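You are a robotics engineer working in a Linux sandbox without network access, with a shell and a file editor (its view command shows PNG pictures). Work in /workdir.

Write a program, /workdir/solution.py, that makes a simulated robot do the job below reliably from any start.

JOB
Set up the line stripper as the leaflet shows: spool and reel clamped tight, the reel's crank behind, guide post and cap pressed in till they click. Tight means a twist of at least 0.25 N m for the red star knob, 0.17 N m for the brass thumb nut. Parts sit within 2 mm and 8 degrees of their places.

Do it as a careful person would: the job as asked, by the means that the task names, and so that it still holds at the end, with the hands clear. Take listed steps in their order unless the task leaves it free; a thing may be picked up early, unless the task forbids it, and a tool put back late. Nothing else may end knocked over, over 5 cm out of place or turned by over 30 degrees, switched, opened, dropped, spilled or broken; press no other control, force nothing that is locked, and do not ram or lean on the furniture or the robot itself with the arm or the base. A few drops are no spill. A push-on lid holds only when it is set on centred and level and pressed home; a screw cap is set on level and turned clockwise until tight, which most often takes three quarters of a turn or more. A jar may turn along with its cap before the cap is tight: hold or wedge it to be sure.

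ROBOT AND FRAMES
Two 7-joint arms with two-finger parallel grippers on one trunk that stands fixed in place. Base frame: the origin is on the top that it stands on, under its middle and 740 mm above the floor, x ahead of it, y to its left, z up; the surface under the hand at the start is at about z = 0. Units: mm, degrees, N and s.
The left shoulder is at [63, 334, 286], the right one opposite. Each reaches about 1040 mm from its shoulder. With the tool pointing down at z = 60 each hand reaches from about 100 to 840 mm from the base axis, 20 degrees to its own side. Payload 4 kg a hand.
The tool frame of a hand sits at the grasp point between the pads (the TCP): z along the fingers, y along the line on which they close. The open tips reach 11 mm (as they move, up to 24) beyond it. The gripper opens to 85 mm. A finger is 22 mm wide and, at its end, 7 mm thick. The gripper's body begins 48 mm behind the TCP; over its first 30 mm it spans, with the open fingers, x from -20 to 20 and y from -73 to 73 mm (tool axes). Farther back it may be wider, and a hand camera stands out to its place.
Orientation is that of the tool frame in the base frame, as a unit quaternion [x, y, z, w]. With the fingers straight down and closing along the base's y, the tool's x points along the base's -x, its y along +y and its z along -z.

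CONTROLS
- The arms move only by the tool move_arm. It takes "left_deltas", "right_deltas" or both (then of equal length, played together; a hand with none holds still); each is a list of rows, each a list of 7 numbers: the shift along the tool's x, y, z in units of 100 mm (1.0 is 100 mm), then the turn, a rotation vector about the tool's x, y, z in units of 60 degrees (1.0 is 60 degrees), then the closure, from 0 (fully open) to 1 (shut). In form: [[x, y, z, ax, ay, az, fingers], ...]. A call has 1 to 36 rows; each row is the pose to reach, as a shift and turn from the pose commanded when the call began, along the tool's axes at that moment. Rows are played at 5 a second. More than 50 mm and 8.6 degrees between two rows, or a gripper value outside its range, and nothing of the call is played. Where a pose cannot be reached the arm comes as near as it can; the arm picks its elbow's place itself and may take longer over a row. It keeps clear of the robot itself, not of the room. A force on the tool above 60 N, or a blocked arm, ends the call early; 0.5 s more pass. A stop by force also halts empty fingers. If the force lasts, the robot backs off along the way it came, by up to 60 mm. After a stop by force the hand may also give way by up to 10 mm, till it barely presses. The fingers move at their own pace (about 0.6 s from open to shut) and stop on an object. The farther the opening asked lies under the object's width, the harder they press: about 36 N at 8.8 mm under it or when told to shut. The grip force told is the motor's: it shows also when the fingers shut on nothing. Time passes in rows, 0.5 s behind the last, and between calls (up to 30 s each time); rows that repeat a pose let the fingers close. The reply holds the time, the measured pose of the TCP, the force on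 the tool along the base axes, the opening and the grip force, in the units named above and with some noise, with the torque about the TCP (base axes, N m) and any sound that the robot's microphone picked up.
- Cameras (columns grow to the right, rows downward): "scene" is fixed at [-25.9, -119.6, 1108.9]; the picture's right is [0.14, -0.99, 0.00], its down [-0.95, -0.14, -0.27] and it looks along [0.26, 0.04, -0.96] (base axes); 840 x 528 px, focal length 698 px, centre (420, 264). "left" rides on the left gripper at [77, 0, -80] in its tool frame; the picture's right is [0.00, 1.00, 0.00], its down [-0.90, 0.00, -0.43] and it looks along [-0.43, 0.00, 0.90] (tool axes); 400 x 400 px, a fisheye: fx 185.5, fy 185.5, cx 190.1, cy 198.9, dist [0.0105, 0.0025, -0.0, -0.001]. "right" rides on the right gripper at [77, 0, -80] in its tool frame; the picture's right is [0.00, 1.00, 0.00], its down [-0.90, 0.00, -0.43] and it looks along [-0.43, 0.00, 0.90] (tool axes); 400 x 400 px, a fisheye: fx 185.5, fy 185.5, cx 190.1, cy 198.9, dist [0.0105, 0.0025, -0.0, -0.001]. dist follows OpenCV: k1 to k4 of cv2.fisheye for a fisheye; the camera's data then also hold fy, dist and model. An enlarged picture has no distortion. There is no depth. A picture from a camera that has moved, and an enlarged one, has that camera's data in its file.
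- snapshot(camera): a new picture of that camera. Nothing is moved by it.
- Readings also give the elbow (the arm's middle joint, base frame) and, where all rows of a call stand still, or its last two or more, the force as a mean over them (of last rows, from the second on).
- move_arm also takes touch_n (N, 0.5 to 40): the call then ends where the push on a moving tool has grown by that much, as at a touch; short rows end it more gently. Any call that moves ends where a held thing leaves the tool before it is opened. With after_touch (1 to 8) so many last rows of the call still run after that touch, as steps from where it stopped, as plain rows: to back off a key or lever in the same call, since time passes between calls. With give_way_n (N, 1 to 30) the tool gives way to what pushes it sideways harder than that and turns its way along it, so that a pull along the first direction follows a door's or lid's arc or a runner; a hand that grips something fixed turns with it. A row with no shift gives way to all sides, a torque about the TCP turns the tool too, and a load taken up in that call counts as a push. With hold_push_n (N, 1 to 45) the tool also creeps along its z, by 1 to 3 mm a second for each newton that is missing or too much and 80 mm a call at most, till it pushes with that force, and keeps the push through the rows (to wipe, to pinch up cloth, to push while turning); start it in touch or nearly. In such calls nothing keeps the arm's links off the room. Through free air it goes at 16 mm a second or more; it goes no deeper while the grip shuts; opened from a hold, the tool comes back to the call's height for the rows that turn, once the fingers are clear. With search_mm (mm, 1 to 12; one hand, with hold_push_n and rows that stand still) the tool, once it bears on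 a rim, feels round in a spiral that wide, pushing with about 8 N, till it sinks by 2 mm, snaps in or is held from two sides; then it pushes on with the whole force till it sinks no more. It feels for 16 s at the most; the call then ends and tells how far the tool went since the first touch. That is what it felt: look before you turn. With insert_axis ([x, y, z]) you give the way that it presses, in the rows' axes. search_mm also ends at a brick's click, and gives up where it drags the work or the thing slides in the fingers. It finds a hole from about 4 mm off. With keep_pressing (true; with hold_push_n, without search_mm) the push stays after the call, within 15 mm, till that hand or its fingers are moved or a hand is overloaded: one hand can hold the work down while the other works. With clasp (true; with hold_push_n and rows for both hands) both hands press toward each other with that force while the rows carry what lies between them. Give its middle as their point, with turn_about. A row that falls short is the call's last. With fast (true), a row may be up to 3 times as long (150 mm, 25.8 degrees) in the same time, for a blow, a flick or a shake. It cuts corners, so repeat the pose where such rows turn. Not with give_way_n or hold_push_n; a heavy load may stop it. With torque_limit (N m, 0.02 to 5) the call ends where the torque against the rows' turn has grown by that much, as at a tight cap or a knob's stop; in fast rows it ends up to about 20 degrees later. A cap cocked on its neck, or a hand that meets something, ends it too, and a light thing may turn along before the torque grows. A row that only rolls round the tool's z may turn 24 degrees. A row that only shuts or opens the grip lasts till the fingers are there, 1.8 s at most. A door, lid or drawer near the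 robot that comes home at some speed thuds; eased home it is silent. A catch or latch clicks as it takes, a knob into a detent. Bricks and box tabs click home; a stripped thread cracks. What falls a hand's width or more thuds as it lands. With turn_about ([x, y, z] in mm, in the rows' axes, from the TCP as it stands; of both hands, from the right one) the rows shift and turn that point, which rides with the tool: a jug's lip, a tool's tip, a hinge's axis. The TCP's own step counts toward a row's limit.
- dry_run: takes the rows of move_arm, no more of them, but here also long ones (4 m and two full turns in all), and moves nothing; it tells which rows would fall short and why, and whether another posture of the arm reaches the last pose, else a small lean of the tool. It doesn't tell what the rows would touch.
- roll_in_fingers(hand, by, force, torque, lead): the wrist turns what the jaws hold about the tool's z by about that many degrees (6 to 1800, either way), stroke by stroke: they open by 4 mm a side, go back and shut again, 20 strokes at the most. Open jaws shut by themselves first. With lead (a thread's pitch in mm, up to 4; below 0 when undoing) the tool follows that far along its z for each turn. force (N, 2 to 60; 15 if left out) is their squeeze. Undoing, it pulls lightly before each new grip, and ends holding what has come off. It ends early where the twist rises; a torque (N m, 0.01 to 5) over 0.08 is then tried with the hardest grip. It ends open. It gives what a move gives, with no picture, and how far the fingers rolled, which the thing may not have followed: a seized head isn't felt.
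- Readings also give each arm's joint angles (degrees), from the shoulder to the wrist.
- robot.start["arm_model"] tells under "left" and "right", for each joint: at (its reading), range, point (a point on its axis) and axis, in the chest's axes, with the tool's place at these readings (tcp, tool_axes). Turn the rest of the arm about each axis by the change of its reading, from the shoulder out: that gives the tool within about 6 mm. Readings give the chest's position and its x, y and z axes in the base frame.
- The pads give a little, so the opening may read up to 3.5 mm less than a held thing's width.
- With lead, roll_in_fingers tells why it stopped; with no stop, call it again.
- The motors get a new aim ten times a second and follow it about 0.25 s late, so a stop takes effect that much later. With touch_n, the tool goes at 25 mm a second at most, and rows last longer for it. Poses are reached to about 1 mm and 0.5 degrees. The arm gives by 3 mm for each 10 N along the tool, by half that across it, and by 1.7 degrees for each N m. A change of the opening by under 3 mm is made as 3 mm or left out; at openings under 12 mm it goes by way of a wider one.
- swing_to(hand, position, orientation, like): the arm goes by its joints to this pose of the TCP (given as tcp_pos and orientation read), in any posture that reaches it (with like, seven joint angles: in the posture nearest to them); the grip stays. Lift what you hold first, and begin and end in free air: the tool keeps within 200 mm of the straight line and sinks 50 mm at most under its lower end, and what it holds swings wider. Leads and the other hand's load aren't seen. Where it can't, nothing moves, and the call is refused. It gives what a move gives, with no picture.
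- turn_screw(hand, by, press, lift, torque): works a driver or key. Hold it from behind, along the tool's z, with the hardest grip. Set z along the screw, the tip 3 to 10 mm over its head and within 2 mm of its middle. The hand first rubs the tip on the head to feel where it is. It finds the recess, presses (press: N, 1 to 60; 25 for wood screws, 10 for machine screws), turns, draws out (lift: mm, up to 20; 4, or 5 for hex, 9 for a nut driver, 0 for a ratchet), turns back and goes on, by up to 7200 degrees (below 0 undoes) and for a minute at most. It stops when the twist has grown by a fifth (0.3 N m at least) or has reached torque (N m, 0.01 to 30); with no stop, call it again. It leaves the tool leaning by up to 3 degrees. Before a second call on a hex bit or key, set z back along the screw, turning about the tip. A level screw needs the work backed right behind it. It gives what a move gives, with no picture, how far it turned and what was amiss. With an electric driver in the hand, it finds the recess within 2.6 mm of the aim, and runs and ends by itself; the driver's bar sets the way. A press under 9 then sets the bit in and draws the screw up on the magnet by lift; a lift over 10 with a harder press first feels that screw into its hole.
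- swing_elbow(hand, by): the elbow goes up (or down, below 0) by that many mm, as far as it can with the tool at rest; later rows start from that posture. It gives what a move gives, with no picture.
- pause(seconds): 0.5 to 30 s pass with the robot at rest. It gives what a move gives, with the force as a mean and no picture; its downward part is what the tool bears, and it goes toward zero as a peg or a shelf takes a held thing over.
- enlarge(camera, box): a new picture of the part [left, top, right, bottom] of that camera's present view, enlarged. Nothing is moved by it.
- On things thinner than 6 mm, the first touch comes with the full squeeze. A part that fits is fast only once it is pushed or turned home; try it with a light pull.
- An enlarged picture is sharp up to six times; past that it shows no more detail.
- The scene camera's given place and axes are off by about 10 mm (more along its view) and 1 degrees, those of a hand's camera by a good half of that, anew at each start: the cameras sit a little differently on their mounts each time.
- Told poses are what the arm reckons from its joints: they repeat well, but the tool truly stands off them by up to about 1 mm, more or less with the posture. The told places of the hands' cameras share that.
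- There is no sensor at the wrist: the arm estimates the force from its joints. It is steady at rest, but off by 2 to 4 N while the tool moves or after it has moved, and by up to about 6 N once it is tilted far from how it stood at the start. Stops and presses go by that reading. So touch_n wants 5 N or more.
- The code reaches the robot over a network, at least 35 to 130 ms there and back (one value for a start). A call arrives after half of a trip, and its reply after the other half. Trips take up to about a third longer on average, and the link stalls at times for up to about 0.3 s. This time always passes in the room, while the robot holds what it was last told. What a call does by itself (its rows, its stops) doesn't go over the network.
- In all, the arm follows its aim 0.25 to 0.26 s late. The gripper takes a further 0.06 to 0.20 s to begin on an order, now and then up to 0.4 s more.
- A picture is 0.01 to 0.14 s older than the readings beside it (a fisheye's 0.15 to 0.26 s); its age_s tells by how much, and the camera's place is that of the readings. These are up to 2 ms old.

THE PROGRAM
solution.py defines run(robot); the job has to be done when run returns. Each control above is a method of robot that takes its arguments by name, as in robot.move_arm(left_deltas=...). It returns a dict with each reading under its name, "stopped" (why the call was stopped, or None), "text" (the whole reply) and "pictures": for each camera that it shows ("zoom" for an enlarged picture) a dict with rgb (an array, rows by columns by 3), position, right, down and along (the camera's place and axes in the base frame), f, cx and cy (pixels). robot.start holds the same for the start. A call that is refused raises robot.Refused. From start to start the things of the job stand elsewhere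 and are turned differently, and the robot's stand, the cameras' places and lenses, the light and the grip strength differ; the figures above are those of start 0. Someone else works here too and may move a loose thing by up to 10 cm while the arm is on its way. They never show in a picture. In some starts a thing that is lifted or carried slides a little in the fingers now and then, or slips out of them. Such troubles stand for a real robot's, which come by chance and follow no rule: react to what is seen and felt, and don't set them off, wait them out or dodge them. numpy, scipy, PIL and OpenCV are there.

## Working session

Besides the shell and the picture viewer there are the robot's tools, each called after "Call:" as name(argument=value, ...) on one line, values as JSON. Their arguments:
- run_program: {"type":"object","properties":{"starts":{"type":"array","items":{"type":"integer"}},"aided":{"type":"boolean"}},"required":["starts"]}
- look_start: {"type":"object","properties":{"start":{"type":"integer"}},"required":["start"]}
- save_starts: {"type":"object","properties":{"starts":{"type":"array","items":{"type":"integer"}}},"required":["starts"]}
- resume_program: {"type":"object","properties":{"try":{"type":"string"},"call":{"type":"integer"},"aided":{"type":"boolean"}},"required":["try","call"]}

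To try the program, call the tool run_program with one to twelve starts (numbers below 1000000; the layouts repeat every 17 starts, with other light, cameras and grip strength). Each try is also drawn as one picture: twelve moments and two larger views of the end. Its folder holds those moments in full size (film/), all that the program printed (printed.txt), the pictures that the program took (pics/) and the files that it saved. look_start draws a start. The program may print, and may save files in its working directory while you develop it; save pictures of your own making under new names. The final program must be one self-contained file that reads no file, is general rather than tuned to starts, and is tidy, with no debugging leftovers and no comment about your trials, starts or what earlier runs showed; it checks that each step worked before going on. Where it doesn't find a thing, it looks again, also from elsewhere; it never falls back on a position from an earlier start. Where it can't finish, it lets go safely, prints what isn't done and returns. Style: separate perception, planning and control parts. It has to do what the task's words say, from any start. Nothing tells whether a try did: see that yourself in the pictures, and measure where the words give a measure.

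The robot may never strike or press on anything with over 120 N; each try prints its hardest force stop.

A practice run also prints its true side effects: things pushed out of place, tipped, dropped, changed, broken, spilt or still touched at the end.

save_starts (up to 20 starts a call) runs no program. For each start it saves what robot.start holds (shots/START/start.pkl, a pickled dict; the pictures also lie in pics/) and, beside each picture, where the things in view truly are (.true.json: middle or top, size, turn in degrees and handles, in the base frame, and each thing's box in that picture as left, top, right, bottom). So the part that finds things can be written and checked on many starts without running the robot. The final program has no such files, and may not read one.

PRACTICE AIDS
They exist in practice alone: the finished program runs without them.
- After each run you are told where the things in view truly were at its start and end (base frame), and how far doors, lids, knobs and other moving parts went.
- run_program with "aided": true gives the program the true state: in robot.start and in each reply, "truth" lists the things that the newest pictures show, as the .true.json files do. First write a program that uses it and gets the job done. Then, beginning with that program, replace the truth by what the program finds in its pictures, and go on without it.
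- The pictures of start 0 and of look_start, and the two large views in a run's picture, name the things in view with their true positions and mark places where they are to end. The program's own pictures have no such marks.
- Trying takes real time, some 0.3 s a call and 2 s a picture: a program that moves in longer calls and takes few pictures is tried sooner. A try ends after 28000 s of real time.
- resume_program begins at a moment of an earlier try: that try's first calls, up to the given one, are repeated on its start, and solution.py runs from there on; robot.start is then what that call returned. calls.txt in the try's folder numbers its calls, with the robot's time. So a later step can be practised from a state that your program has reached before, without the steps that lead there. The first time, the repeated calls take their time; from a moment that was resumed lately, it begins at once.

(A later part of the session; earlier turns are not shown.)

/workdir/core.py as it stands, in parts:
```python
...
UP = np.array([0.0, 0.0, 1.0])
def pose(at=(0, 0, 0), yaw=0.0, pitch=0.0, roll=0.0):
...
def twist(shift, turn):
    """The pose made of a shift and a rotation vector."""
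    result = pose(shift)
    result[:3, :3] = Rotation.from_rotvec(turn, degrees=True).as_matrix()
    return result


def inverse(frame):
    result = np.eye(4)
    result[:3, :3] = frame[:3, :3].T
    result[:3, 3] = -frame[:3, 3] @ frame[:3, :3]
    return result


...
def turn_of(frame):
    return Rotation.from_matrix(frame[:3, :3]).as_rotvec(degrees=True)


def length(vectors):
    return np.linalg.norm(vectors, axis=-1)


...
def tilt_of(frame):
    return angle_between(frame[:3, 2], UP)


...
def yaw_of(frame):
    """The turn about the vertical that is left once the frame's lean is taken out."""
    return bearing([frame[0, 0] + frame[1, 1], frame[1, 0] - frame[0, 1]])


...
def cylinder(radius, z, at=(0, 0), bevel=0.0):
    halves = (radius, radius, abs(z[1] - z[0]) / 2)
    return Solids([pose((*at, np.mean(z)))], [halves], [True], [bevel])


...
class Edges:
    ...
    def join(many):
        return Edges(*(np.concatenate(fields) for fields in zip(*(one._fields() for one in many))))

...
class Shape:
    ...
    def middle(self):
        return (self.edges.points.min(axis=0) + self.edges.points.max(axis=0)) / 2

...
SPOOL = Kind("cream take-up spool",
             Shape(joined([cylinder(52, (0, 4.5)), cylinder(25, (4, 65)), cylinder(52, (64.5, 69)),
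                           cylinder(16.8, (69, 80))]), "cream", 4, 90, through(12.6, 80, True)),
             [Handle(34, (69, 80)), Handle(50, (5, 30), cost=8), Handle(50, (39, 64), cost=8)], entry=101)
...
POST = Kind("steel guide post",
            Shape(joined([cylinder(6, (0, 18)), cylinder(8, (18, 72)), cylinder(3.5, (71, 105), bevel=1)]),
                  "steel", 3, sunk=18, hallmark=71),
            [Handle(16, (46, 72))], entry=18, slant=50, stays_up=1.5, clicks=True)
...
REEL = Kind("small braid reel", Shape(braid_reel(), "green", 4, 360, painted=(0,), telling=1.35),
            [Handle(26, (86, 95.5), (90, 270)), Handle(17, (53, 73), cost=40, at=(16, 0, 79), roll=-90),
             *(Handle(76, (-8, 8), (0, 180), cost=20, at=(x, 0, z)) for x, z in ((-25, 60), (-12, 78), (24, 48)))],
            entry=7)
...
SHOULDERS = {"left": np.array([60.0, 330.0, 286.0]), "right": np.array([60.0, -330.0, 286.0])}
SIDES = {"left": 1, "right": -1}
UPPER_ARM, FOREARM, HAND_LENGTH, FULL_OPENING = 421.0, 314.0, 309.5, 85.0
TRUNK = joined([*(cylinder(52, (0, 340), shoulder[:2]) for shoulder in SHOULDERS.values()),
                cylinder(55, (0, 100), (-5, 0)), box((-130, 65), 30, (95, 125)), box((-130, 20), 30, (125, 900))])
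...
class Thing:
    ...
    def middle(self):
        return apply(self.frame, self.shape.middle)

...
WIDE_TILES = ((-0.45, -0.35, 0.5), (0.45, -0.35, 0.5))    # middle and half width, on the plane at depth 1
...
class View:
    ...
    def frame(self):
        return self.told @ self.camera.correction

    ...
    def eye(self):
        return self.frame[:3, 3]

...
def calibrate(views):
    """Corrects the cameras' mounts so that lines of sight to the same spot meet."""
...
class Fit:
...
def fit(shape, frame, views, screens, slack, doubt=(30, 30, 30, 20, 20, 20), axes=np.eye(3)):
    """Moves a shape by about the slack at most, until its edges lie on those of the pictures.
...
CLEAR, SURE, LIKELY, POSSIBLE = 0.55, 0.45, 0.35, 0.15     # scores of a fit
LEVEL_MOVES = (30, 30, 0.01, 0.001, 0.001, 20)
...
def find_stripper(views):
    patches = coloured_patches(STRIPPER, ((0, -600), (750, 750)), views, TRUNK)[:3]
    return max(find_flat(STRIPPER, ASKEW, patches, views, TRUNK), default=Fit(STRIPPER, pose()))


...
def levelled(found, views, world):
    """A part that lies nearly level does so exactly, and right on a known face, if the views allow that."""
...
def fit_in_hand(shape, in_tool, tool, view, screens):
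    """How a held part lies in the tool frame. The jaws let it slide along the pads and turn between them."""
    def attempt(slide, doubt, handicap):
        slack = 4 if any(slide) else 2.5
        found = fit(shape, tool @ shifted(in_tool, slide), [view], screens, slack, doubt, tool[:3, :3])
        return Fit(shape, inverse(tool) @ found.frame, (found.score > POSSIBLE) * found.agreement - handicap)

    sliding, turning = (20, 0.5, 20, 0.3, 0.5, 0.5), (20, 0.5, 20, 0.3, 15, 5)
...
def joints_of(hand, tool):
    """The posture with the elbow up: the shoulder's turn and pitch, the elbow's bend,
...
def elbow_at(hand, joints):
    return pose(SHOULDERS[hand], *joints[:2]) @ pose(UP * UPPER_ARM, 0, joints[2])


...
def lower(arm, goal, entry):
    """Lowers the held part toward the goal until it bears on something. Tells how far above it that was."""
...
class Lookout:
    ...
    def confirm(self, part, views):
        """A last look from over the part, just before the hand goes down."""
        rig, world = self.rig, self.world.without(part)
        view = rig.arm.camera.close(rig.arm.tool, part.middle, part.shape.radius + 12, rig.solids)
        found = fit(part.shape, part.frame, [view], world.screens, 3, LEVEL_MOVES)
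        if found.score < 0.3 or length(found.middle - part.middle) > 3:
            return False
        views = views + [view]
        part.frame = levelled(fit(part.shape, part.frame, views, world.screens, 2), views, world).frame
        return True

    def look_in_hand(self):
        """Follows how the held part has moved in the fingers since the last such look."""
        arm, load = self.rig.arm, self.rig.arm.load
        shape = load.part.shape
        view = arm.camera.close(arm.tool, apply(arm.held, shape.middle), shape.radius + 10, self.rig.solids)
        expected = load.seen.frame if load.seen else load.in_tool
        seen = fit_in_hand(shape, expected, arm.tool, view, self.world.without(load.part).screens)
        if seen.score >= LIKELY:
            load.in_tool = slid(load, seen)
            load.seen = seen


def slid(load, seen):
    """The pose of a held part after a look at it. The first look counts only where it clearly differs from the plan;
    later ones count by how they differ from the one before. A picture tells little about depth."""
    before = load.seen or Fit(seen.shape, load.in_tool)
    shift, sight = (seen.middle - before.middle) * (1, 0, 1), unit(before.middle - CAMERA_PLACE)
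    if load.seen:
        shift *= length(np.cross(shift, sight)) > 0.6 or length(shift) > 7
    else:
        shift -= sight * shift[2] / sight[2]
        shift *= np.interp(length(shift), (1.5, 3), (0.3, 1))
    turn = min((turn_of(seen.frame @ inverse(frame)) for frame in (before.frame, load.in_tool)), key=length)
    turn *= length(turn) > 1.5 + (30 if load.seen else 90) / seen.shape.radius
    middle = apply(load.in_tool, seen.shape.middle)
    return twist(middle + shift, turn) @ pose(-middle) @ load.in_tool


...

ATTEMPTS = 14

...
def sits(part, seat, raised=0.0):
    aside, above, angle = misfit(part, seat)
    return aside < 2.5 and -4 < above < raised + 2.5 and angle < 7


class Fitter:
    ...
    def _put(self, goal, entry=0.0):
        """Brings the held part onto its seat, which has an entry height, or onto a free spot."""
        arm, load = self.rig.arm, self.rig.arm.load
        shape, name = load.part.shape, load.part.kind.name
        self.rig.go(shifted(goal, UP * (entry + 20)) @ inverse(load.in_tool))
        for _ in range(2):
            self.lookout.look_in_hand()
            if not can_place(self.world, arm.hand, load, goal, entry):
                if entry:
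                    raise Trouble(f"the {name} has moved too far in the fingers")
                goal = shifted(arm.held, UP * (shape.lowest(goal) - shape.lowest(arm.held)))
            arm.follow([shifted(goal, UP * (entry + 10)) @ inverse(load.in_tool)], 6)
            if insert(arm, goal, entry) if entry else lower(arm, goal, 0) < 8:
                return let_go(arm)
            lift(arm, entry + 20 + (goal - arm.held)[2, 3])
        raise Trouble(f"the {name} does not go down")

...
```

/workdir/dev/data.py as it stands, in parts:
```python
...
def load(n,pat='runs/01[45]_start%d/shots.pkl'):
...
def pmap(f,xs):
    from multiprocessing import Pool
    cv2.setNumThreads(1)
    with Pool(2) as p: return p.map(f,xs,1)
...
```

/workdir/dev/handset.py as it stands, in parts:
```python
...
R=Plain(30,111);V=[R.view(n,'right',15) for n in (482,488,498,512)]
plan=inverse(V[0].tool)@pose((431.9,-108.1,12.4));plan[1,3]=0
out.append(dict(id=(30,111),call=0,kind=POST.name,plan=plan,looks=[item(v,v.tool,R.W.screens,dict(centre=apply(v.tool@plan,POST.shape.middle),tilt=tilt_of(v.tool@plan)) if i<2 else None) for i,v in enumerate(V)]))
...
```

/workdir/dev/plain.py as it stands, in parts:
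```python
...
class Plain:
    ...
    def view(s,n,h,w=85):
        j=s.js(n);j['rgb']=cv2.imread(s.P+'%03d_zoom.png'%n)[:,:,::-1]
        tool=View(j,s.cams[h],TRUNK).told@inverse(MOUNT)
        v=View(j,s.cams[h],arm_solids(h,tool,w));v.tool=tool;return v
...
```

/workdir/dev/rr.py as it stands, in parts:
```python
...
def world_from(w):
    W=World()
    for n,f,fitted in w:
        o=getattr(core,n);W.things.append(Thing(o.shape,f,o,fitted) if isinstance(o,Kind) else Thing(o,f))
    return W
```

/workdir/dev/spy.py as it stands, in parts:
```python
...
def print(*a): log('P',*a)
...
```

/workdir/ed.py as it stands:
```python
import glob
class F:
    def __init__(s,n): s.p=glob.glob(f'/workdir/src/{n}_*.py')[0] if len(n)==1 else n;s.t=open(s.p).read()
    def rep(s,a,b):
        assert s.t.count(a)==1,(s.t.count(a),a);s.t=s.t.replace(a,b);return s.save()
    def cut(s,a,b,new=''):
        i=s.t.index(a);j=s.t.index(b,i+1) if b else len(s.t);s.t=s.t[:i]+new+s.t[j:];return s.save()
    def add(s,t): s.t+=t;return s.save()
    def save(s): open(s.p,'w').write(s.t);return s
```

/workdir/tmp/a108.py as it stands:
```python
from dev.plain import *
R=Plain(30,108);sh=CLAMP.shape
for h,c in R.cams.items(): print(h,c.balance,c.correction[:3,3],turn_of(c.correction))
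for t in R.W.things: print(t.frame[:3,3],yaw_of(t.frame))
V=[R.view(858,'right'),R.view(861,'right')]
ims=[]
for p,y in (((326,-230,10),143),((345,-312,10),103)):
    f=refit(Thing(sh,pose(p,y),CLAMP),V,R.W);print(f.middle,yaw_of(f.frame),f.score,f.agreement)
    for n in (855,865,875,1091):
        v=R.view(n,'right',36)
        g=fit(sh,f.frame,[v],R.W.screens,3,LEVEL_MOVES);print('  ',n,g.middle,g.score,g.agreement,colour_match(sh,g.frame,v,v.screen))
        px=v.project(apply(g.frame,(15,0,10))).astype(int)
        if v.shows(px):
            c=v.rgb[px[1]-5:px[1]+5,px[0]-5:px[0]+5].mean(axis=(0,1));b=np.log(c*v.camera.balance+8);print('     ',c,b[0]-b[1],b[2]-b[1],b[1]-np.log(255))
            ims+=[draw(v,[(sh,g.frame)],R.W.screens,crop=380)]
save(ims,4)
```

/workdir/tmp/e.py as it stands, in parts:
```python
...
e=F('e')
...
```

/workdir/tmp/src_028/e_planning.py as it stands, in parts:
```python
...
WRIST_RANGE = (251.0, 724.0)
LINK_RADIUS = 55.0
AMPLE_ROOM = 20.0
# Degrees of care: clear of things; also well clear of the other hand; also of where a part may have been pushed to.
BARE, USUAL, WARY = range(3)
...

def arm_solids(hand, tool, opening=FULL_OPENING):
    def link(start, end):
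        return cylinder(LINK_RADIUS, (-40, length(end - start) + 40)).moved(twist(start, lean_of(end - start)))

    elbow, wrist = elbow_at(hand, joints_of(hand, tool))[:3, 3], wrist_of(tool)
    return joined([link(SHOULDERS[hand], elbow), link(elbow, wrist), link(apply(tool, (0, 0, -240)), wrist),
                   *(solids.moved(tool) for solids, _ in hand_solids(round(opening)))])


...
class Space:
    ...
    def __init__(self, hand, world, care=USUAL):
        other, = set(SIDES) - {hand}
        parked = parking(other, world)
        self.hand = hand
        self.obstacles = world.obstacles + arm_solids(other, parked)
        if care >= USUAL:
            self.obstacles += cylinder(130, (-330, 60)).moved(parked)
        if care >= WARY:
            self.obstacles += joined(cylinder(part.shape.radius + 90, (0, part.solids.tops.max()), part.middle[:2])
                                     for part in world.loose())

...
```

```bash
cd /workdir && cat > tmp/c111.py <<'E'
from dev.plain import *
from dev.rr import Run
for a in ((22,34),(22,40),(23,60)):
    R=Run(*a);seen=set()
    for c,(p,f) in R.pics.items():
        if p['hand'] in seen: continue
        seen.add(p['hand']);v=R.view(c);d=inverse(p['state'][p['hand']][0]@MOUNT)@v.told;print(a,p['hand'],d[:3,3],turn_of(d))
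R=Plain(30,111);sh=POST.shape
for n,h,w in ((466,'left',50),(469,'left',50),(479,'right',30),(482,'right',15)):
    v=R.view(n,h,w)
    f=max((fit(sh,pose((432+dx,-107+dy,12.5)),[v],R.W.screens,3,LEVEL_MOVES) for dx in(-2,0,2) for dy in (-3,0,3)),key=lambda f:f.agreement);print(n,f.frame[:3,3],f.agreement)
res=pickle.load(open('tmp/he_old.pkl','rb'))
for i,a,c,k,rows in res:
    if k=='post': print(a,*['%.2f %s %s'%(r['s'],r['seen'].round(1),r['sturn'].round()[1]) for r in rows[:2]],rows[0]['true'])
E
timeout 300 ./py tmp/c111.py
```

```text
(22, 34) left [-1.2 1.1 0.58] [-0.11 -0.1 0.05]
(22, 34) right [1.09 0.57 0.93] [-0.01 -0.01 -0.02]
(22, 40) left [-0.95 0.97 0.18] [-0. -0.16 0.14]
(22, 40) right [1.31 0.48 1.4 ] [-0.11 -0.07 -0.05]
(23, 60) left [-1.4 0.63 0.3 ] [ 0.05 -0.08 -0.08]
(23, 60) right [1.25 0.55 0.93] [ 0.04 -0.1 -0.01]
466 [ 431.94 -107.98 12.5 ] 0.6107808247008127
469 [ 432.01 -108.04 12.5 ] 0.6050842025683786
479 [ 431.31 -106.06 12.5 ] 0.5680703846238802
482 [ 429.65 -108.18 12.5 ] 0.4822453606653873
(21, 17) 0.77 [-3.1 0.4 2.9] 0.0 0.73 [-2.9 0.7 2.9] 1.0 [ 0.77 -0.25 -0.76]
(21, 18) 0.68 [-2.2 -0.1 1.5] 0.0 0.70 [-2. -0.1 2. ] 1.0 [-0.64 -0.76 -0.17]
(21, 22) 0.73 [-2.9 -0.2 2.8] 2.0 0.70 [-2.3 -0.1 2.4] 2.0 [-0.91 -0.49 -0.98]
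(21, 24) 0.67 [-2.3 0.7 3.3] 2.0 0.77 [-3.9 0.6 4.5] 2.0 [-0.85 -0.32 0.94]
(21, 25) 0.78 [-3.5 0.1 3.7] 1.0 0.73 [-3. 0.2 3.3] 2.0 [0.03 0.45 0.16]
(21, 26) 0.82 [-2. 0.1 1.5] 0.0 0.77 [-2.1 0.1 2.8] 2.0 [ 1.48 0.38 -0.7 ]
(21, 29) 0.74 [-2.8 -0.5 1.8] 0.0 0.71 [-2.3 -0.4 2.5] 2.0 [-0.16 0.18 -0.08]
(21, 32) 0.77 [-2.8 0.2 2.3] 0.0 0.74 [-2.6 0.1 3.2] 1.0 [-0.14 -0.46 -0.57]
(22, 34) 0.71 [-3. 0.2 1.9] 0.0 0.70 [-2.9 0.2 2.3] 2.0 [0.68 0.31 0.27]
(22, 40) 0.75 [-2.9 0.8 2.6] -0.0 0.72 [-2.8 0.4 4.1] 1.0 [ 1.38 -0.02 -0.24]
(22, 42) 0.68 [-0.9 -0.8 1. ] 0.0 0.75 [-3.1 -0.6 3.2] 2.0 [-1.22 -1.18 0.78]
(22, 44) 0.72 [-2.6 0.1 2. ] 2.0 0.79 [-2.8 0.2 2.3] 2.0 [ 0.26 0.16 -0.73]
(22, 45) 0.78 [-2.8 -0.5 1.9] 2.0 0.75 [-3. -0.3 1.8] 2.0 [-0.58 -0.48 -0.84]
(22, 47) 0.67 [-3.8 0.2 3.9] 0.0 0.73 [-2.6 0.2 2.9] 0.0 [-0.15 -0.23 1.52]
(23, 52) 0.71 [-3.2 -0.5 2.1] 0.0 [-0.61 -0.16 -0.5 ]
(23, 52) 0.54 [-0.6 -0.9 0.3] -1.0 0.65 [-1.3 -0.9 2. ] 1.0 [-0.06 -0.18 -0.56]
(23, 53) 0.79 [-3.8 0.1 3. ] 1.0 0.63 [-3.3 -0.4 9. ] 2.0 [-0.44 0.92 0.4 ]
(23, 54) 0.73 [-2. -0.6 3. ] -0.0 [-1.23 -0.23 0.95]
(23, 54) 0.70 [-0.2 -0.2 0.1] 0.0 0.70 [-0.9 -0.2 1.8] 1.0 [ 1.37 -0.3 -0.48]
(23, 55) 0.73 [-3.1 -0.1 2. ] 0.0 [-0.06 -0.46 -0.63]
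(23, 55) 0.70 [-2.4 0. 3.2] 2.0 0.78 [-2.7 -0.2 2.9] 2.0 [ 0.63 -0.38 -0.47]
(23, 58) 0.74 [-3.5 -0.5 2.8] 1.0 [-0.82 -0.13 -0.28]
(23, 58) 0.72 [-2.8 0. 3.2] 2.0 0.74 [-2.6 -0.2 3. ] 2.0 [0.3 0.25 0. ]
(23, 60) 0.78 [-3.8 0. 2.7] 0.0 0.70 [-3.4 0.2 3.8] 2.0 [-0.11 0.46 0.02]
(23, 63) 0.71 [-1.9 0.2 2.5] 0.0 0.71 [-1.1 0. 1.6] 0.0 [-0.06 0.67 0.22]
(23, 65) 0.70 [-0.6 -0.3 1.4] 0.0 [ 1.31 -0.5 0.33]
(23, 65) 0.70 [-2.3 -0.1 3.4] 2.0 0.77 [-2.8 0. 3.7] 2.0 [0.03 0.71 0.75]
(26, 56) 0.78 [-2.8 0. 1. ] 0.0 [ 0.67 0.06 -1.03]
(26, 56) 0.77 [-2. -0. 0.8] 0.0 0.74 [-1.9 0.2 1.7] 2.0 [ 0.28 0.2 -0.64]
(26, 57) 0.76 [-2.5 -0. 2.6] 0.0 0.68 [-2.4 0.2 3.4] 2.0 [0.19 0.2 1.53]
(26, 59) 0.65 [-0.2 0.6 1.4] -0.0 [ 0.44 -0.71 0.93]
(26, 61) 0.70 [-3.5 -0.1 2.9] 0.0 0.71 [-2.8 0.1 2.7] 1.0 [ 0.06 -0.06 0.29]
(26, 66) 0.79 [-2.6 0.3 1.9] 0.0 0.71 [-3. 0.4 2.9] 2.0 [-0.64 -0.08 -0.75]
(26, 67) 0.70 [-2.9 -0. 3.6] 2.0 [0.24 0.04 0.37]
(26, 67) 0.69 [-0.3 0.3 1.1] -0.0 0.73 [-0.7 -0.1 1.9] -0.0 [-0.07 -0.12 0.2 ]
(26, 67) 0.67 [-3. -0.4 3.8] 3.0 0.70 [-3.1 -0.2 3.8] 3.0 [-0.42 -0.38 -0.02]
(30, 111) 0.70 [-6. 0.6 2.6] 0.0 0.66 [-5.2 0.5 2.8] 2.0 [-0. -0. 0.]
```

```bash
cd /workdir && cat > tmp/cal4.py <<'E'
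from dev.plain import *
def axes_of(hand,tool):
    j=joints_of(hand,tool);s=pose(SHOULDERS[hand],j[0]);u=pose(SHOULDERS[hand],*j[:2]);e=elbow_at(hand,j);w=e@pose(UP*FOREARM,*j[3:5])
    return [(s[:3,3],s[:3,2]),(s[:3,3],s[:3,1]),(u[:3,3],u[:3,2]),(e[:3,3],e[:3,1]),(e[:3,3],e[:3,2]),(w[:3,3],w[:3,1])]
def twists(X):
    T=np.tile(np.eye(4),(len(X),1,1));T[:,:3,:3]=Rotation.from_rotvec(X[:,3:],degrees=True).as_matrix();T[:,:3,3]=X[:,:3];return T
def job(st):
    M,told,own=pickle.load(open('tmp/match_%d.pkl'%st,'rb'));own=np.array(own);n=len(told)
    def basis(model):
        cols=[];sig=[]
        for h in (0,1):
            for k in range(6): c=np.zeros((n,6));c[own==h,k]=1;cols.append(c);sig.append(50*.3)
        if 'j' in model:
            for h,hand in enumerate(SIDES):
                for k in range(6):
                    c=np.zeros((n,6))
                    for i in np.flatnonzero(own==h):
                        p,a=axes_of(hand,told[i]@inverse(MOUNT))[k];Rm=told[i][:3,:3]
                        c[i]=np.r_[Rm.T@np.cross(np.radians(a),told[i][:3,3]-p),Rm.T@a]
                    cols.append(c);sig.append(.05/4)
        if 'v' in model:
            for s in range(n//2):
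                for k in range(6): c=np.zeros((n,6));c[2*s:2*s+2,k]=1;cols.append(c);sig.append((.5 if k<3 else .05)/(3 if 'j' in model else 1.5))
        if 't' in model:
            for s in range(n//2):
                for k in range(3): c=np.zeros((n,6));c[2*s:2*s+2,k]=1;cols.append(c);sig.append(.5/1.5)
        return np.array(cols),np.array(sig)
    def misses(X,matches):
        frames = told @ twists(X)
        first, second = frames[matches[:, 0].astype(int)], frames[matches[:, 1].astype(int)]
        a = np.einsum("nij,nj->ni", first[:, :3, :3], matches[:, 2:5])
        b = np.einsum("nij,nj->ni", second[:, :3, :3], matches[:, 5:8])
        normal, base = np.cross(a, b), second[:, :3, 3] - first[:, :3, 3]
        sine = length(normal) + 1e-9
        ranges = np.array([(np.cross(base, sight) * normal).sum(axis=1) for sight in (b, a)]) / sine ** 2
        return (base * normal).sum(axis=1) / sine / length(ranges.T) * 327.2, (sine > 0.12) & (ranges > 170).all(axis=0) & (ranges < 900).all(axis=0)
    miss,pl=misses(np.zeros((n,6)),M);M=M[pl&(abs(miss)<20)];v0=np.zeros(12);out=[];res={}
    for model in ('-','j','t','v'):
        B,sig=basis(model);v=np.r_[v0,np.zeros(len(B)-12)]
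        def errors(v,scale):
            miss=misses(np.tensordot(v,B,1),M)[0]
            return np.r_[np.sign(miss) * scale * np.sqrt(np.log1p((miss / scale) ** 2)), .3*v/sig]
        for scale in ((4,1.5,.5,.3) if model=='-' else (.5,)): v=least_squares(errors,v,args=(scale,),x_scale='jac',max_nfev=15 if model=='-' else 6).x
        m=abs(misses(np.tensordot(v,B,1),M)[0])
        if model=='-': v0=v;M=M[m<2.5];m=m[m<2.5]
        res[model]=v[:12]
        out.append(f'{st} {model} {np.median(m):.2f} {v[:12]}'+(f' {(v[12:]*100).round().astype(int)}' if model=='j' else ''))
    print('\n'.join(out),flush=True);return res
if __name__=='__main__': pmap(job,[108,111,109,112])
E
OMP_NUM_THREADS=1 timeout 570 ./py tmp/cal4.py
```

```text
108 - 0.40 [ 3.49 -1.35 7.76 -0.05 -0.44 -0.08 -4.94 1.98 -1.42 0.22 -0.13 -0.61]
108 j 0.22 [ 3.15 -1.5 8.34 -0.03 -0.43 0.06 -4.62 0.66 -1.41 0.08 -0.18 -0.49] [-3 -3 -3 -2 13 -8 -1 0 -1 1 5 -7]
108 t 0.22 [ 3.09 -1.57 8.18 -0.06 -0.41 0.07 -4.78 0.75 -1.9 0.05 -0.17 -0.52]
108 v 0.20 [ 3.09 -1.46 8.39 -0.03 -0.42 0.09 -4.72 0.51 -1.59 0.03 -0.19 -0.52]
111 - 0.31 [ 3.21 0.55 7.21 -1.22 -0.34 -0.34 3.39 -4.8 7.99 0.4 -0.27 0.03]
111 j 0.22 [ 2.72 1.43 6.79 -1.13 -0.29 -0.15 0.99 -5.2 5.12 0.3 0.02 0.18] [ 3 -2 1 -5 -1 6 -1 3 -7 13 1 4]
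111 t 0.18 [ 2.61 1.08 7.6 -1.13 -0.29 -0.23 0.74 -5.37 7.59 0.31 0.02 0.18]
111 v 0.16 [ 2.47 1.2 7.34 -1.13 -0.26 -0.28 0.94 -5.46 7.41 0.31 0.01 0.14]
109 - 0.25 [ 2.5 6.01 -5.65 0.08 -0.23 -0.03 -2.19 0.27 7.76 -0.22 -0.08 0.14]
109 j 0.21 [ 2.94 6.17 -6.01 0.09 -0.28 -0.01 -1.96 0.21 7.62 -0.23 -0.12 0.07] [ 0 0 -1 1 3 2 -6 0 -4 0 8 3]
109 t 0.19 [ 2.79 6.14 -5.59 0.1 -0.27 0. -1.95 0.15 7.85 -0.23 -0.13 0.16]
109 v 0.19 [ 2.85 6.3 -5.55 0.13 -0.28 0. -1.84 0.11 7.9 -0.24 -0.15 0.17]
112 - 0.19 [ 0.04 0.14 -3.49 -0.08 -0.22 0.28 -2.91 0.92 -5.92 0.54 -0.19 0.19]
112 j 0.18 [-0.08 0.31 -3.24 -0.06 -0.2 0.31 -3.09 0.83 -6.02 0.53 -0.18 0.24] [ 0 -1 -1 -2 1 0 1 0 0 2 0 -1]
112 t 0.17 [-0.09 0.39 -3.55 -0.06 -0.2 0.29 -3.06 0.84 -5.9 0.53 -0.19 0.22]
112 v 0.17 [-0.05 0.39 -3.36 -0.05 -0.21 0.29 -3.08 0.79 -5.7 0.53 -0.18 0.22]
```

```bash
cd /workdir && cat > tmp/e.py <<'E'
from ed import F
F('c').rep('''    """Corrects the cameras' mounts so that lines of sight to the same spot meet."""
    cameras = list(dict.fromkeys(view.camera for view in views))
    owners = [cameras.index(view.camera) for view in views]
    told = np.array([view.told for view in views])

    def misses(values, matches):
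        frames = told @ np.array([twist(six[:3], six[3:]) for six in values.reshape(-1, 6)])[owners]
''','''    """Corrects the cameras' mounts so that the wide views' lines of sight to the same spot meet.
    It allows for the arm standing a little off its told place at each station."""
    cameras = list(dict.fromkeys(view.camera for view in views))
    owners = [cameras.index(view.camera) for view in views]
    told = np.array([view.told for view in views])
    stations, split = np.arange(len(views)) // len(WIDE_TILES), 6 * len(cameras)
    stiffness = np.r_[np.full(split, 0.02), np.full(3 * (stations[-1] + 1), 0.9)]

    def corrections(values):
        return np.array([twist(six[:3], six[3:]) for six in values[:split].reshape(-1, 6)])

    def misses(values, matches):
        frames = told @ corrections(values)[owners]
        frames[:, :3, 3] += values[split:].reshape(-1, 3)[stations]
''').rep("** 2)), 0.02 * values]","** 2)), stiffness * values]").rep("np.zeros(6 * len(cameras)), matched_sights","np.zeros(len(stiffness)), matched_sights").rep('''    for camera, six in zip(cameras, values.reshape(-1, 6)):
        camera.correction = twist(six[:3], six[3:])
''','''    for camera, correction in zip(cameras, corrections(values)):
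        camera.correction = correction
''')
E
PYTHONPATH=. python3 tmp/e.py; cat > dev/recal.py <<'E'
# recalibrates spy runs with the present code; compares single-view errors (old vs new calibration)
from dev.rr import *
import os
def job(a):
    R=Run(*a);end=R.ev('state')[0][1];calls=list(R.pics);f0=R.pics[calls[0]][0]['f']
    wide=[R.view(c) for c in itertools.takewhile(lambda c:abs(R.pics[c][0]['f']-f0)<1,calls)]
    def measure():
        E=[];Y=[]
        for e in R.ev('refit')[::2]:
            k=KINDS[e[1]]
            if e[6]<.55 or tilt_of(e[5])>1 or k in(REEL,SPOOL,POST): continue
            W=world_from(e[4])
            for c in e[3]:
                v=R.view(c);f=fit(k.shape,e[5],[v],W.screens,3,LEVEL_MOVES);d=min((f.middle-t['centre'] for t in v.pic['truth'] if t['name']==k.name),key=length,default=None)
                if d is not None and length(d)<5: E.append(length(d[:2]))
        for e in R.ev('hand')[::2]:
            k=KINDS[e[1]]
            if e[6]>.55 and k not in(REEL,SPOOL): Y.append(fit_in_hand(k.shape,inverse(e[4])@e[2],e[4],R.view(e[3][0]),TRUNK).middle[1])
        S=find_stripper(wide).frame;d=(S[:2,3]-(35,0)+25)%50-25
        return np.array([np.mean(E),np.max(E),np.sqrt(np.mean(np.square(Y))),length(d),abs(yaw_of(S))])
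    old=measure();t=time.process_time();calibrate(wide);t=time.process_time()-t;new=measure()
    print(a,len(wide),'%.0fs'%t,old,new,flush=True);return old,new
if __name__=='__main__':
    r=np.array(pmap(job,[(int(d[5:8]),int(d.split('start')[1])) for r in sys.argv[1:] for d in sorted(glob.glob(f'runs/{r}_start*'))]));print(r.mean(0),r.max(0))
E
OMP_NUM_THREADS=1 timeout 575 ./py dev/recal.py 022 023
```

```text
(22, 40) 44 9s [0.83 1.84 0.45 1.35 0.22] [0.86 1.81 0.18 1.48 0.09]
(22, 34) 44 12s [0.63 1.26 0.25 0.49 0.1 ] [0.61 1.18 0.24 0.52 0.09]
(22, 42) 44 11s [0.72 1.76 0.48 0.41 0.05] [0.62 1.32 0.25 0.44 0.06]
(22, 44) 44 11s [0.56 1.02 0.44 0.87 0.12] [0.66 1.33 0.27 0.68 0.06]
(22, 45) 44 10s [0.48 1.25 0.29 0.35 0.02] [0.48 0.98 0.12 0.41 0. ]
(22, 47) 44 10s [0.87 1.29 0.28 1.42 0.09] [0.82 1.38 0.22 1.17 0.01]
(23, 52) 44 11s [0.64 1.7 0.44 0.45 0.06] [0.58 1.45 0.16 0.5 0.07]
(23, 53) 44 13s [0.8 2.38 0.2 0.53 0.04] [0.73 2.14 0.15 0.58 0.08]
(23, 54) 44 10s [0.67 1.4 0.29 1.3 0.01] [0.65 1.39 0.25 1.32 0.07]
(23, 55) 44 9s [0.56 1.58 0.23 0.84 0.06] [0.5 1.75 0.18 0.88 0.05]
(23, 58) 44 12s [0.58 1.25 0.28 0.8 0.02] [0.58 1.47 0.24 0.91 0.03]
(23, 60) 44 12s [0.42 0.79 0.25 0.7 0.03] [0.43 0.77 0.19 0.72 0.02]
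(23, 65) 44 9s [0.75 1.49 0.2 1.65 0.11] [0.77 1.25 0.23 1.58 0.02]
(23, 63) 44 11s [0.39 0.79 0.14 0.52 0. ] [0.39 0.88 0.13 0.49 0.02]
[[0.64 1.42 0.3 0.83 0.07]
 [0.62 1.36 0.2 0.83 0.05]] [[0.87 2.38 0.48 1.65 0.22]
 [0.86 2.14 0.27 1.58 0.09]]
```

```bash
cd /workdir && cat > tmp/e.py <<'E'
from ed import F
F('e').rep('''LINK_RADIUS = 55.0
''','''LINK_RADIUS = 55.0
ARM_GAP = 18.0          # the robot keeps its arms this much farther apart than from other things
''').rep('''def arm_solids(hand, tool, opening=FULL_OPENING):
    def link(start, end):
        return cylinder(LINK_RADIUS, (-40''','''def arm_solids(hand, tool, opening=FULL_OPENING, radius=LINK_RADIUS):
    def link(start, end):
        return cylinder(radius, (-40''').rep("arm_solids(other, parked)","arm_solids(other, parked, radius=LINK_RADIUS + ARM_GAP * (care >= USUAL))")
F('d').rep('''        return Fit(shape, inverse(tool) @ found.frame, (found.score > POSSIBLE) * found.agreement - handicap)
''','''        score = (found.score > POSSIBLE) * found.agreement - handicap
        return Fit(shape, inverse(tool) @ found.frame, shape.telling * score)
''')
F('h').rep('''        found = fit(part.shape, part.frame, [view], world.screens, 3, LEVEL_MOVES)
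        if found.score < 0.3 or length(found.middle - part.middle) > 3:
            return False
        views = views + [view]
        part.frame = levelled(fit(part.shape, part.frame, views, world.screens, 2), views, world).frame
        return True
''','''        found = fit(part.shape, part.frame, [view], world.screens, 3, LEVEL_MOVES)
        shift = length(found.middle - part.middle)
        if found.score >= 0.3 and shift < 3:
            views = views + [view]
            found = levelled(fit(part.shape, part.frame, views, world.screens, 2), views, world)
        elif found.score < CLEAR or shift > 5:
            return False
        part.frame = found.frame
        return True
''').rep('''        if seen.score >= LIKELY:
            load.in_tool''','''        if seen.score >= CLEAR:
            load.in_tool''').rep("length(np.cross(shift, sight)) > 0.6","length(np.cross(shift, sight)) > 0.9").rep("ATTEMPTS = 14","ATTEMPTS = 20").rep("return aside < 2.5 and","return aside < 3.5 and").rep('''        for _ in range(2):
            self.lookout.look_in_hand()''','''        for leeway in (8, np.inf):
            self.lookout.look_in_hand()''').rep("lower(arm, goal, 0) < 8:","lower(arm, goal, 0) < leeway:")
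E
PYTHONPATH=. python3 tmp/e.py; rm tmp/plain_30_111.pkl tmp/plain_30_108.pkl; sed -i 's/plan\[1,3\]=0/plan[1,3]=-1.2/' dev/handset.py; timeout 250 ./py dev/handset.py; OMP_NUM_THREADS=1 timeout 250 ./py dev/handeval.py new; timeout 100 ./py tmp/a108.py | grep -v '^   *\[' | tail -5; sed -n 136,232p src/e_planning.py; cat dev/plan.py
```

```text
436 Counter({'brass thumb nut': 71, 'black foot clamp': 67, 'red star knob': 45, 'silver drive plate': 38, 'small braid reel': 38, 'cream take-up spool': 37, 'steel guide post': 37, 'blue roller cap': 37, 'brass guide roller': 35, 'black clamp disc': 31})
156 44 cap 0 s0.60 seen [ 2.6 0. -2.3] [ 1. -0.] used [ 0.2 -0. 0. ] [0. 0.] true [ 0.4 -0.1 -0.5] t0/0
156 44 cap 1 s0.76 seen [-0.9 0.2 0.6] [-1. -0.] used [-3.2 -0. 2.9] [0. 0.] true [-0.2 -0.1 0.2] t0/0
235 54 reel 0 s0.39 seen [ 0.6 0.2 -0.6] [1. 1.] used [0. 0. 0.] [0. 0.] true [-0.6 4.7 0. ] t0/7
235 54 reel 1 s0.39 seen [ 0.6 0.2 -0.7] [1. 1.] used [0. 0. 0.] [0. 0.] true [-1. 4.8 -0.3] t0/6
435 111 post 0 s0.70 seen [-5.5 -0.2 3.1] [ 2. -0.] used [-3. 0. 0.] [0. 0.] true [ 0. -0. 0.] t0/0.0
435 111 post 1 s0.68 seen [-4.7 -0.4 2.6] [ 2. -0.] used [-3. 0. 0.] [0. 0.] true [-0. 0. 0.] t13/12.956434917781735
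435 111 post 2 s0.64 seen [-4.8 -0.5 0.7] [5. 0.] used [-3.2 0. -1.8] [4. 0.] true None t1/None
plate 30 mean [0.66 0.42 0.3 ] max [2.49 1.84 0.93] s2 [0.68 0.72 0.78] s1 [0.63 0.73 0.81]
spool 29 mean [0.59 0.29 0.19] max [1.54 0.88 0.69] s2 [0.49 0.59 0.65] s1 [0.54 0.68 0.72]
disc 28 mean [0.54 0.31 0.34] max [1.16 1.32 1.71] s2 [0.68 0.72 0.81] s1 [0.67 0.71 0.8 ]
knob 37 mean [0.56 0.33 0.34] max [1.12 0.92 3.36] s2 [0.65 0.69 0.72] s1 [0.66 0.68 0.72]
post 29 mean [0.73 0.61 0.29] max [2.97 1.74 2.06] s2 [0.6 0.68 0.72] s1 [0.54 0.67 0.72]
roller 31 mean [0.57 0.4 0.23] max [1.29 0.7 0.91] s2 [0.62 0.73 0.77] s1 [0. 0.65 0.74]
cap 34 mean [0.73 0.41 0.26] max [3.03 2.71 0.93] s2 [0.66 0.67 0.74] s1 [0.58 0.63 0.71]
reel 25 mean [0.77 0.33 0.52] max [4.95 0.99 5.84] s2 [0.39 0.6 0.65] s1 [0. 0.51 0.7 ]
clamp 64 mean [0.6 0.34 0.29] max [2.23 2.6 2.74] s2 [0.63 0.66 0.71] s1 [0.55 0.63 0.71]
nut 64 mean [0.56 0.34 0.31] max [1.88 1.05 1.8 ] s2 [0.62 0.72 0.75] s1 [0. 0.67 0.73]
 [81.98 79.99 79.59] -0.02367148323139645 0.061471595142326585 -1.0640403735009567
 875 [ 345.15 -310.86 15. ] 0.7184640282213797 0.7184640282213797 (np.float32(1.0), 1.0)
 [89.64 87.44 87.23] -0.02360700481398581 0.0643402905364363 -0.9827657673687655
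 1091 [ 345.1 -311.04 15. ] 0.7132624424456876 0.7132624424456876 (np.float32(1.0), 1.0)
 [78. 76.23 75.65] -0.025026850421288493 0.05881565636478925 -1.1077123928311536
        return room

    def thing_room(self, shape, frame):
        near = self.obstacles.near(apply(frame, shape.middle), shape.radius + AMPLE_ROOM)
        return min(near.distance(apply(frame, shape.edges.points[::3])).min(), AMPLE_ROOM)

    def allows(self, tool, opening, room=0.0):
        return reaches(self.hand, tool) and self.hand_room(tool, opening) >= room

    def crowding(self, tools, opening, spare=0.0):
        """A cost that grows as the hand comes near things in these poses; infinite if it cannot take them."""
        cost = 0.0
        for tool in tools:
            room = self.hand_room(tool, opening) - spare if reaches(self.hand, tool) else -1
            if room < 0:
                return np.inf
            cost += 4 / (1 + room)
        return cost

    def way_out(self, tool, opening):
        """A cost that grows where the hand cannot simply rise from this pose."""
        way = [drawn_in(self.hand, shifted(tool, UP * rise)) for rise in (130, 260)]
        return min(25, 3 * self.crowding(way, opening, 8))


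class Router:
    """Finds a way between two poses for a hand with this opening and load."""

    def __init__(self, hand, world, opening, load, start, goal):
        self.hand, self.opening, self.load, self.ends = hand, opening, load, (start, goal)
        self.spaces = [Space(hand, world, care) for care in (BARE, USUAL, WARY)]
        self.slack = max(5, *(strain(hand, tool) + 2 for tool in self.ends))

    def route(self):
        """The route that crosses at the lowest safe height, else a roundabout one, else None."""
        least = min(0, *(self._room(tool, USUAL, None) - 1 for tool in self.ends))
        lowest = min(tool[2, 3] for tool in self.ends)
        for (care, room), height in itertools.product(((WARY, 15), (USUAL, 18), (USUAL, 6)),
                                                      np.arange(lowest, max(lowest + 1, 460), 20)):
            up, down = (self._ascent(tool, height) for tool in self.ends)
            across, stops = self._swings(*(joints_of(self.hand, leg[-1]) for leg in (up, down)))
            if (all(self._room(tool, care, self.load) >= room for tool in across)
                    and all(self._room(tool, USUAL, None) >= least for tool in up[1:] + down[1:])):
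                return Route(up, stops, down[::-1])
        return self._detour()

    def _detour(self):
        """Trees of short swings grow from both ends, at random, until one more swing can join them."""
        def room(tool):
            return min(self._room(tool, BARE, self.load), enough)

        def free(first, last):
            """Whether the swing has no narrow place, other than at its ends."""
            tools = self._swings(first, last)[0]
            least = min(room(tools[0]), room(tools[-1])) - 1
            rooms = list(itertools.takewhile(lambda value: value >= least, map(room, tools)))
            return len(rooms) == len(tools) and all(
                value + 1 >= min(max(rooms[:index + 1]), max(rooms[index:])) for index, value in enumerate(rooms))

        def way_up(tool):
            return max((self._ascent(tool, tool[2, 3] + rise) for rise in (0, 15, 30, 60)),
                       key=lambda leg: room(leg[-1]))

        enough = 8.0
        up, down = map(way_up, self.ends)
        trees = [[[joints_of(self.hand, leg[-1])]] for leg in (up, down)]
        random = np.random.default_rng()
        for tree in trees * 1000:
            way = tree[random.integers(len(tree))]
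            joints = way[-1] + random.normal(0, (10, 12, 16, 20, 20, 25))
            if room(tool_at(self.hand, joints)) >= enough and free(way[-1], joints):
                tree.append(way + [joints])
                out, back = (min(ways, key=lambda way: length(way[-1] - joints)) for ways in trees)
                if free(out[-1], back[-1]):
                    way = out + back[::-1]
                    stops = [stop for pair in zip(way, way[1:]) for stop in self._swings(*pair)[1]]
                    return Route(up, stops, down[::-1])
        return None

    def _swings(self, first, last):
        """The poses on the way from one posture to another, and those that cut it into short swings."""
        swings = int(np.abs(last - first)[:3].max() / 50) + 1
        steps = int(np.abs(last - first) @ (0.3, 0.3, 0.3, 0.15, 0.15, 0.08) / swings) + 1
        tools = [tool_at(self.hand, joints) for joints in np.linspace(first, last, swings * steps + 1)]
        return tools, tools[steps::steps]

    def _room(self, tool, care, load):
        space = self.spaces[care]
        if strain(self.hand, tool) > self.slack:
            return -np.inf
        return min(space.hand_room(tool, self.opening),
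                   space.thing_room(load.part.shape, tool @ load.in_tool) if load else AMPLE_ROOM)

    def _ascent(self, tool, height):
        rise = max(height - tool[2, 3], 0)
        steps = np.linspace(0, rise, int(np.ceil(rise / 25)) + 1)[1:]
        return [tool] + [drawn_in(self.hand, shifted(tool, UP * step)) for step in steps]
from dev.data import *
FU=pickle.load(open('tmp/furn.pkl','rb'));FI=pickle.load(open('tmp/fits.pkl','rb'))
def world_of(n):
    S,L,B=FU[n];w=World([Thing(STRIPPER,S),Thing(LEAFLET,L)]+[Thing(s,f) for s,f in zip((WIDE_BOARD,WIDE_BOARD,NARROW_BOARD),B)])
    T=pickle.load(open(sorted(glob.glob('runs/01[45]_start%d/shots.pkl'%n))[-1],'rb'))['truth']
    for t in T:
        if t['name'] in KINDS:
            k=KINDS[t['name']];F=true_frames(t)[0]
            for m,u,I,G,sc in FI:
                if m==n and u==t and (t['tilt']>2 or k is REEL): F=G
            w.things.append(Thing(k.shape,F,k))
    return w
def job(n):
    w=world_of(n);s=f'{n}:';t00=time.time();at={h:parking(h,w) for h in SIDES}
    def do(tr):
        nonlocal s
        pick=tr.part.frame@tr.grasp;pl=tr.goal@tr.grasp;direct=tr.target.entry>0
        s+=f" {'' if direct else '*'}{tr.part.kind.name.split()[-1][:4]}:{tr.hand[0]}{tr.cost:.0f}"
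        a,b=(round(180-tilt_of(x)) for x in (pick,pl))
        if a or b: s+=f'({a},{b})'
        if tr.opening-tr.width<10: s+='n'
        if not Router(tr.hand,w,tr.opening,None,at[tr.hand],backed(pick,HOVER)).route(): s+=' NOROUTE1'
        if not Router(tr.hand,w.without(tr.part),tr.width,Load(tr.part,inverse(tr.grasp)),shifted(pick,UP*25),shifted(pl,UP*(tr.target.entry+20))).route(): s+=' NOROUTE2'
        tr.part.frame=tr.goal
        if not Router(tr.hand,w,tr.width+7,None,backed(pl,HOVER),at[tr.hand]).route(): s+=' NOROUTE3'
        return direct
    for k,seat in STEPS:
        seat=w.stripper.frame@seat
        for it in range(5):
            part=min(w.loose(k),key=lambda p:length(p.middle-seat[:3,3]))
            for o in list(hindrances(w,part,seat)):
                tr=set_aside(w,o)
                if tr: do(tr)
                else: s+=' NOCLEAR '+o.kind.name
            tr=TransferPlanner(w,part).to(seat_target(k,seat)) or set_aside(w,part,seat)
            if tr is None: s+=f' {k.name.split()[-1]} NONE';break
            if do(tr): break
        part.frame=seat;part.fitted=True
        if k.lead:
            st=plan_strokes(w,part,seat,tr and tr.hand)
            s+=' NOSTROKE' if st is None else f'/{st.hand[0]}{st.sweep},{180-tilt_of(st.start):.0f}'
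    print(s,f'{time.time()-t00:.0f}s',flush=True)
if __name__=='__main__': pmap(job,[int(a) for a in sys.argv[1:]] or ALL)
```

```bash
cd /workdir && sed -i 's/if seen.score >= CLEAR:/if seen.score >= SURE:/' src/h_job.py && OMP_NUM_THREADS=1 timeout 500 ./py dev/handeval.py n2 '' 2.2 | tail -10; cat > tmp/he2.py <<'E'
from dev.data import *
res=pickle.load(open('tmp/he_%s.pkl'%sys.argv[1],'rb'));G={};B=[]
for i,a,c,k,rows in res:
    for j,r in enumerate(rows):
        if r['true'] is None: continue
        gross=length(r['seen']-r['true'])>8 or length(r['sturn'])>6 and abs(r['ttilt']-r['ptilt'])<2
        if gross: B.append((k,i,j,round(r['s'],2),(r['seen']-r['true']).round(1),r['sturn'].round(),r['err'].round(1),r['turn'].round()))
        else: G.setdefault(k,[]).append(r['s'])
for b in sorted(B,key=lambda b:b[:3]): print(*b)
for k,x in G.items(): print(k,np.percentile(x,(2,5,10,25,50)))
E
./py tmp/he2.py n2
```

```text
plate 30 mean [1.02 0.63 0.3 ] max [2.53 1.81 0.93] s2 [0.58 0.71 0.79] s1 [0.51 0.67 0.79]
spool 29 mean [0.99 0.32 0.19] max [2.55 0.9 0.69] s2 [0.52 0.58 0.66] s1 [0.53 0.68 0.72]
disc 28 mean [0.75 0.31 0.34] max [3.12 1.42 1.71] s2 [0.38 0.7 0.8 ] s1 [0.31 0.47 0.75]
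knob 37 mean [0.95 0.35 0.35] max [3.25 1.26 3.6 ] s2 [0.65 0.68 0.72] s1 [0.62 0.67 0.71]
post 29 mean [1.9 1.44 1.04] max [12.84 15.91 5.54] s2 [0.38 0.53 0.7 ] s1 [0.35 0.38 0.66]
roller 31 mean [1.08 0.45 0.4 ] max [2.54 1.71 5.29] s2 [0.47 0.72 0.77] s1 [0. 0.57 0.72]
cap 34 mean [1.17 0.41 0.9 ] max [ 3.39 1.6 14.8 ] s2 [0.41 0.61 0.72] s1 [0.38 0.45 0.67]
reel 25 mean [1.14 0.33 0.52] max [4.95 0.92 5.84] s2 [0. 0.44 0.65] s1 [0. 0.45 0.68]
clamp 64 mean [1.1 0.47 0.31] max [5.13 4.16 2.74] s2 [0.36 0.48 0.69] s1 [0.33 0.45 0.64]
nut 64 mean [1.19 0.69 0.46] max [10.42 6.45 5.81] s2 [0.38 0.54 0.75] s1 [0. 0.43 0.67]
cap 60 0 0.88 [-6.5 -1.5 10.1] [-3. 6. -4.] [-0.9 -0.1 1.4] [0. 0. 0.]
cap 60 1 0.64 [-4. -1.1 9.5] [-2. 13. -4.] [-2.7 1.4 -1.1] [ 1. 7. -0.]
cap 231 0 0.83 [-6.3 0.2 7.4] [-1. 14. -2.] [-0.5 -0.3 -0.6] [-1. 14. -2.]
cap 231 1 0.7 [-4.6 -0.4 5. ] [-1. 14. -2.] [-0.2 0.6 -0.8] [-1. 14. -2.]
cap 348 1 0.47 [-1.7 0.4 0.5] [-0. -3. 6.] [0.5 0.5 0.2] [0. 0. 0.]
clamp 144 0 0.45 [ 6.8 -2.6 -6.7] [-0. 7. 1.] [ 2.1 -0.3 -0.1] [0. 0. 0.]
clamp 158 1 0.46 [ 5.4 0.9 -12.1] [ 0. -2. 1.] [ 0.6 -4. -0.2] [0. 0. 0.]
clamp 430 0 0.41 [-5.5 0.6 8.1] [-0. -5. 2.] [ 0.4 -0.2 -0. ] [0. 0. 0.]
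nut 35 0 0.58 [-8.2 -0.3 8. ] [-0. -6. -0.] [-0.8 0.2 0.1] [0. 0. 0.]
nut 35 1 0.66 [-6.3 -0.5 6.3] [-0. -6. -0.] [-0.5 -0.6 0.1] [0. 0. 0.]
nut 67 0 0.6 [-1.2 -1.4 1.2] [-4. 5. -6.] [ 0.5 -0. 1.5] [-4. 5. -6.]
nut 68 0 0.28 [ 5.3 0.1 -9.4] [ 0. 18. -0.] [ 0.1 -0. 0. ] [0. 0. 0.]
nut 90 0 0.49 [-8.8 -0. 12.3] [ 0. -5. -0.] [0.3 0.4 0.1] [0. 0. 0.]
nut 134 0 0.44 [ 7.4 1.1 -9.7] [ 0. 4. -0.] [0.7 0.3 0.1] [0. 0. 0.]
nut 147 1 0.68 [-1.8 -2.3 0.4] [-5. 8. -7.] [ 0.4 -0.9 -4.3] [-2. 6. -3.]
nut 149 0 0.53 [ 4.8 0.7 -7.1] [ 0. 0. -0.] [ 0.4 -0.3 0. ] [0. 0. 0.]
nut 149 1 0.51 [ 7.2 0.9 -7.7] [0. 5. 0.] [0.4 2.1 0.6] [0. 5. 0.]
nut 173 0 0.43 [ 8.2 0.6 -8.5] [ 0. 6. -0.] [-0.3 -0.4 -0. ] [0. 0. 0.]
nut 185 0 0.52 [ 6.5 -0.1 -8.7] [ 0. 5. -0.] [-0.7 0.2 0. ] [0. 0. 0.]
nut 219 0 0.48 [-7.2 -0.3 11. ] [-0. -8. -0.] [-0.1 -1. 0.2] [0. 0. 0.]
nut 219 1 0.56 [-6.8 -1.3 8.8] [-0. -8. -0.] [ 0.5 -0.4 0.8] [0. 0. 0.]
post 53 1 0.63 [-3.3 0.5 7.6] [-0. 6. 0.] [ 0.7 -3.1 0.4] [0. 6. 0.]
post 140 0 0.35 [ 5.8 0.9 -7.6] [ 0. 3. -0.] [1.5 0.9 0.8] [0. 0. 0.]
post 140 1 0.41 [ 7.5 0.3 -10.8] [-0. -5. -0.] [0.7 0.4 1.1] [0. 0. 0.]
post 154 0 0.5 [-10.6 0.8 12.9] [ 1. 7. -0.] [-0.3 -0.5 -0.7] [ 1. 7. -0.]
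post 194 1 0.39 [ 4. -1.3 -8.2] [-0. -1. 0.] [-0.2 -0.5 -0.4] [0. 0. 0.]
post 306 0 0.49 [-11.1 -1.1 17.9] [-1. 9. 0.] [-2.8 0.2 0.2] [-1. 9. 0.]
post 343 0 0.6 [-8.2 0.6 3.7] [ 0. -1. -0.] [ 1.3 6.1 -1.1] [0. 0. 0.]
post 422 0 0.45 [-11.3 0.6 13.2] [ 0. 7. -0.] [-0.1 0.2 0.4] [0. 0. 0.]
roller 28 0 0.46 [-10.3 -0.1 11.2] [-0. -9. -0.] [-0.5 -0.3 0.1] [-0. -9. -0.]
roller 28 1 0.47 [-8.1 -1.1 8.6] [-0. -5. -0.] [-0. -0.1 0.4] [-0. -5. -0.]
plate [0.56 0.6 0.69 0.74 0.78]
spool [0.54 0.57 0.61 0.66 0.69]
disc [0.4 0.46 0.65 0.72 0.79]
knob [0.65 0.66 0.68 0.7 0.72]
post [0.37 0.38 0.56 0.62 0.7 ]
roller [0.47 0.55 0.61 0.71 0.75]
cap [0.4 0.42 0.52 0.64 0.69]
reel [0. 0.04 0.46 0.63 0.68]
clamp [0.37 0.41 0.47 0.61 0.67]
nut [0.14 0.41 0.51 0.64 0.71]
```

```bash
cd /workdir && sed -i 's/if seen.score >= SURE:/if seen.score >= CLEAR:/' src/h_job.py && cat > tmp/he3.py <<'E'
from dev.data import *
res=pickle.load(open('tmp/he_new.pkl','rb'))
for i,a,c,k,rows in res:
    if min(r['s'] for r in rows)<.58: print(a,k,['%.2f'%r['s'] for r in rows],'t%.0f'%rows[0]['ptilt'],end=' | ')
E
./py tmp/he3.py; echo; OMP_NUM_THREADS=1 timeout 560 ./py dev/plan.py
```

```text
(21, 25) nut ['0.00', '0.75'] t0 | (21, 29) nut ['0.00', '0.79'] t0 | (21, 32) nut ['0.00', '0.74'] t0 | (22, 34) spool ['0.68', '0.57'] t0 | (22, 42) clamp ['0.55', '0.72'] t0 | (22, 42) nut ['0.51', '0.73'] t0 | (23, 52) post ['0.54', '0.60'] t0 | (23, 54) reel ['0.39', '0.39'] t0 | (23, 54) clamp ['0.58', '0.64'] t0 | (23, 58) spool ['0.54', '0.49'] t90 | (23, 58) spool ['0.58', '0.58'] t90 | (23, 63) nut ['0.00', '0.79'] t180 | (26, 57) reel ['0.41', '0.49'] t0 | (26, 57) nut ['0.57', '0.62'] t90 | (26, 61) reel ['0.00', '0.74'] t65 | (26, 66) cap ['0.58', '0.68'] t0 | (26, 67) roller ['0.00', '0.78'] t0 | (30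, 111) post ['0.70', '0.68', '0.64', '0.55'] t0 | 
```

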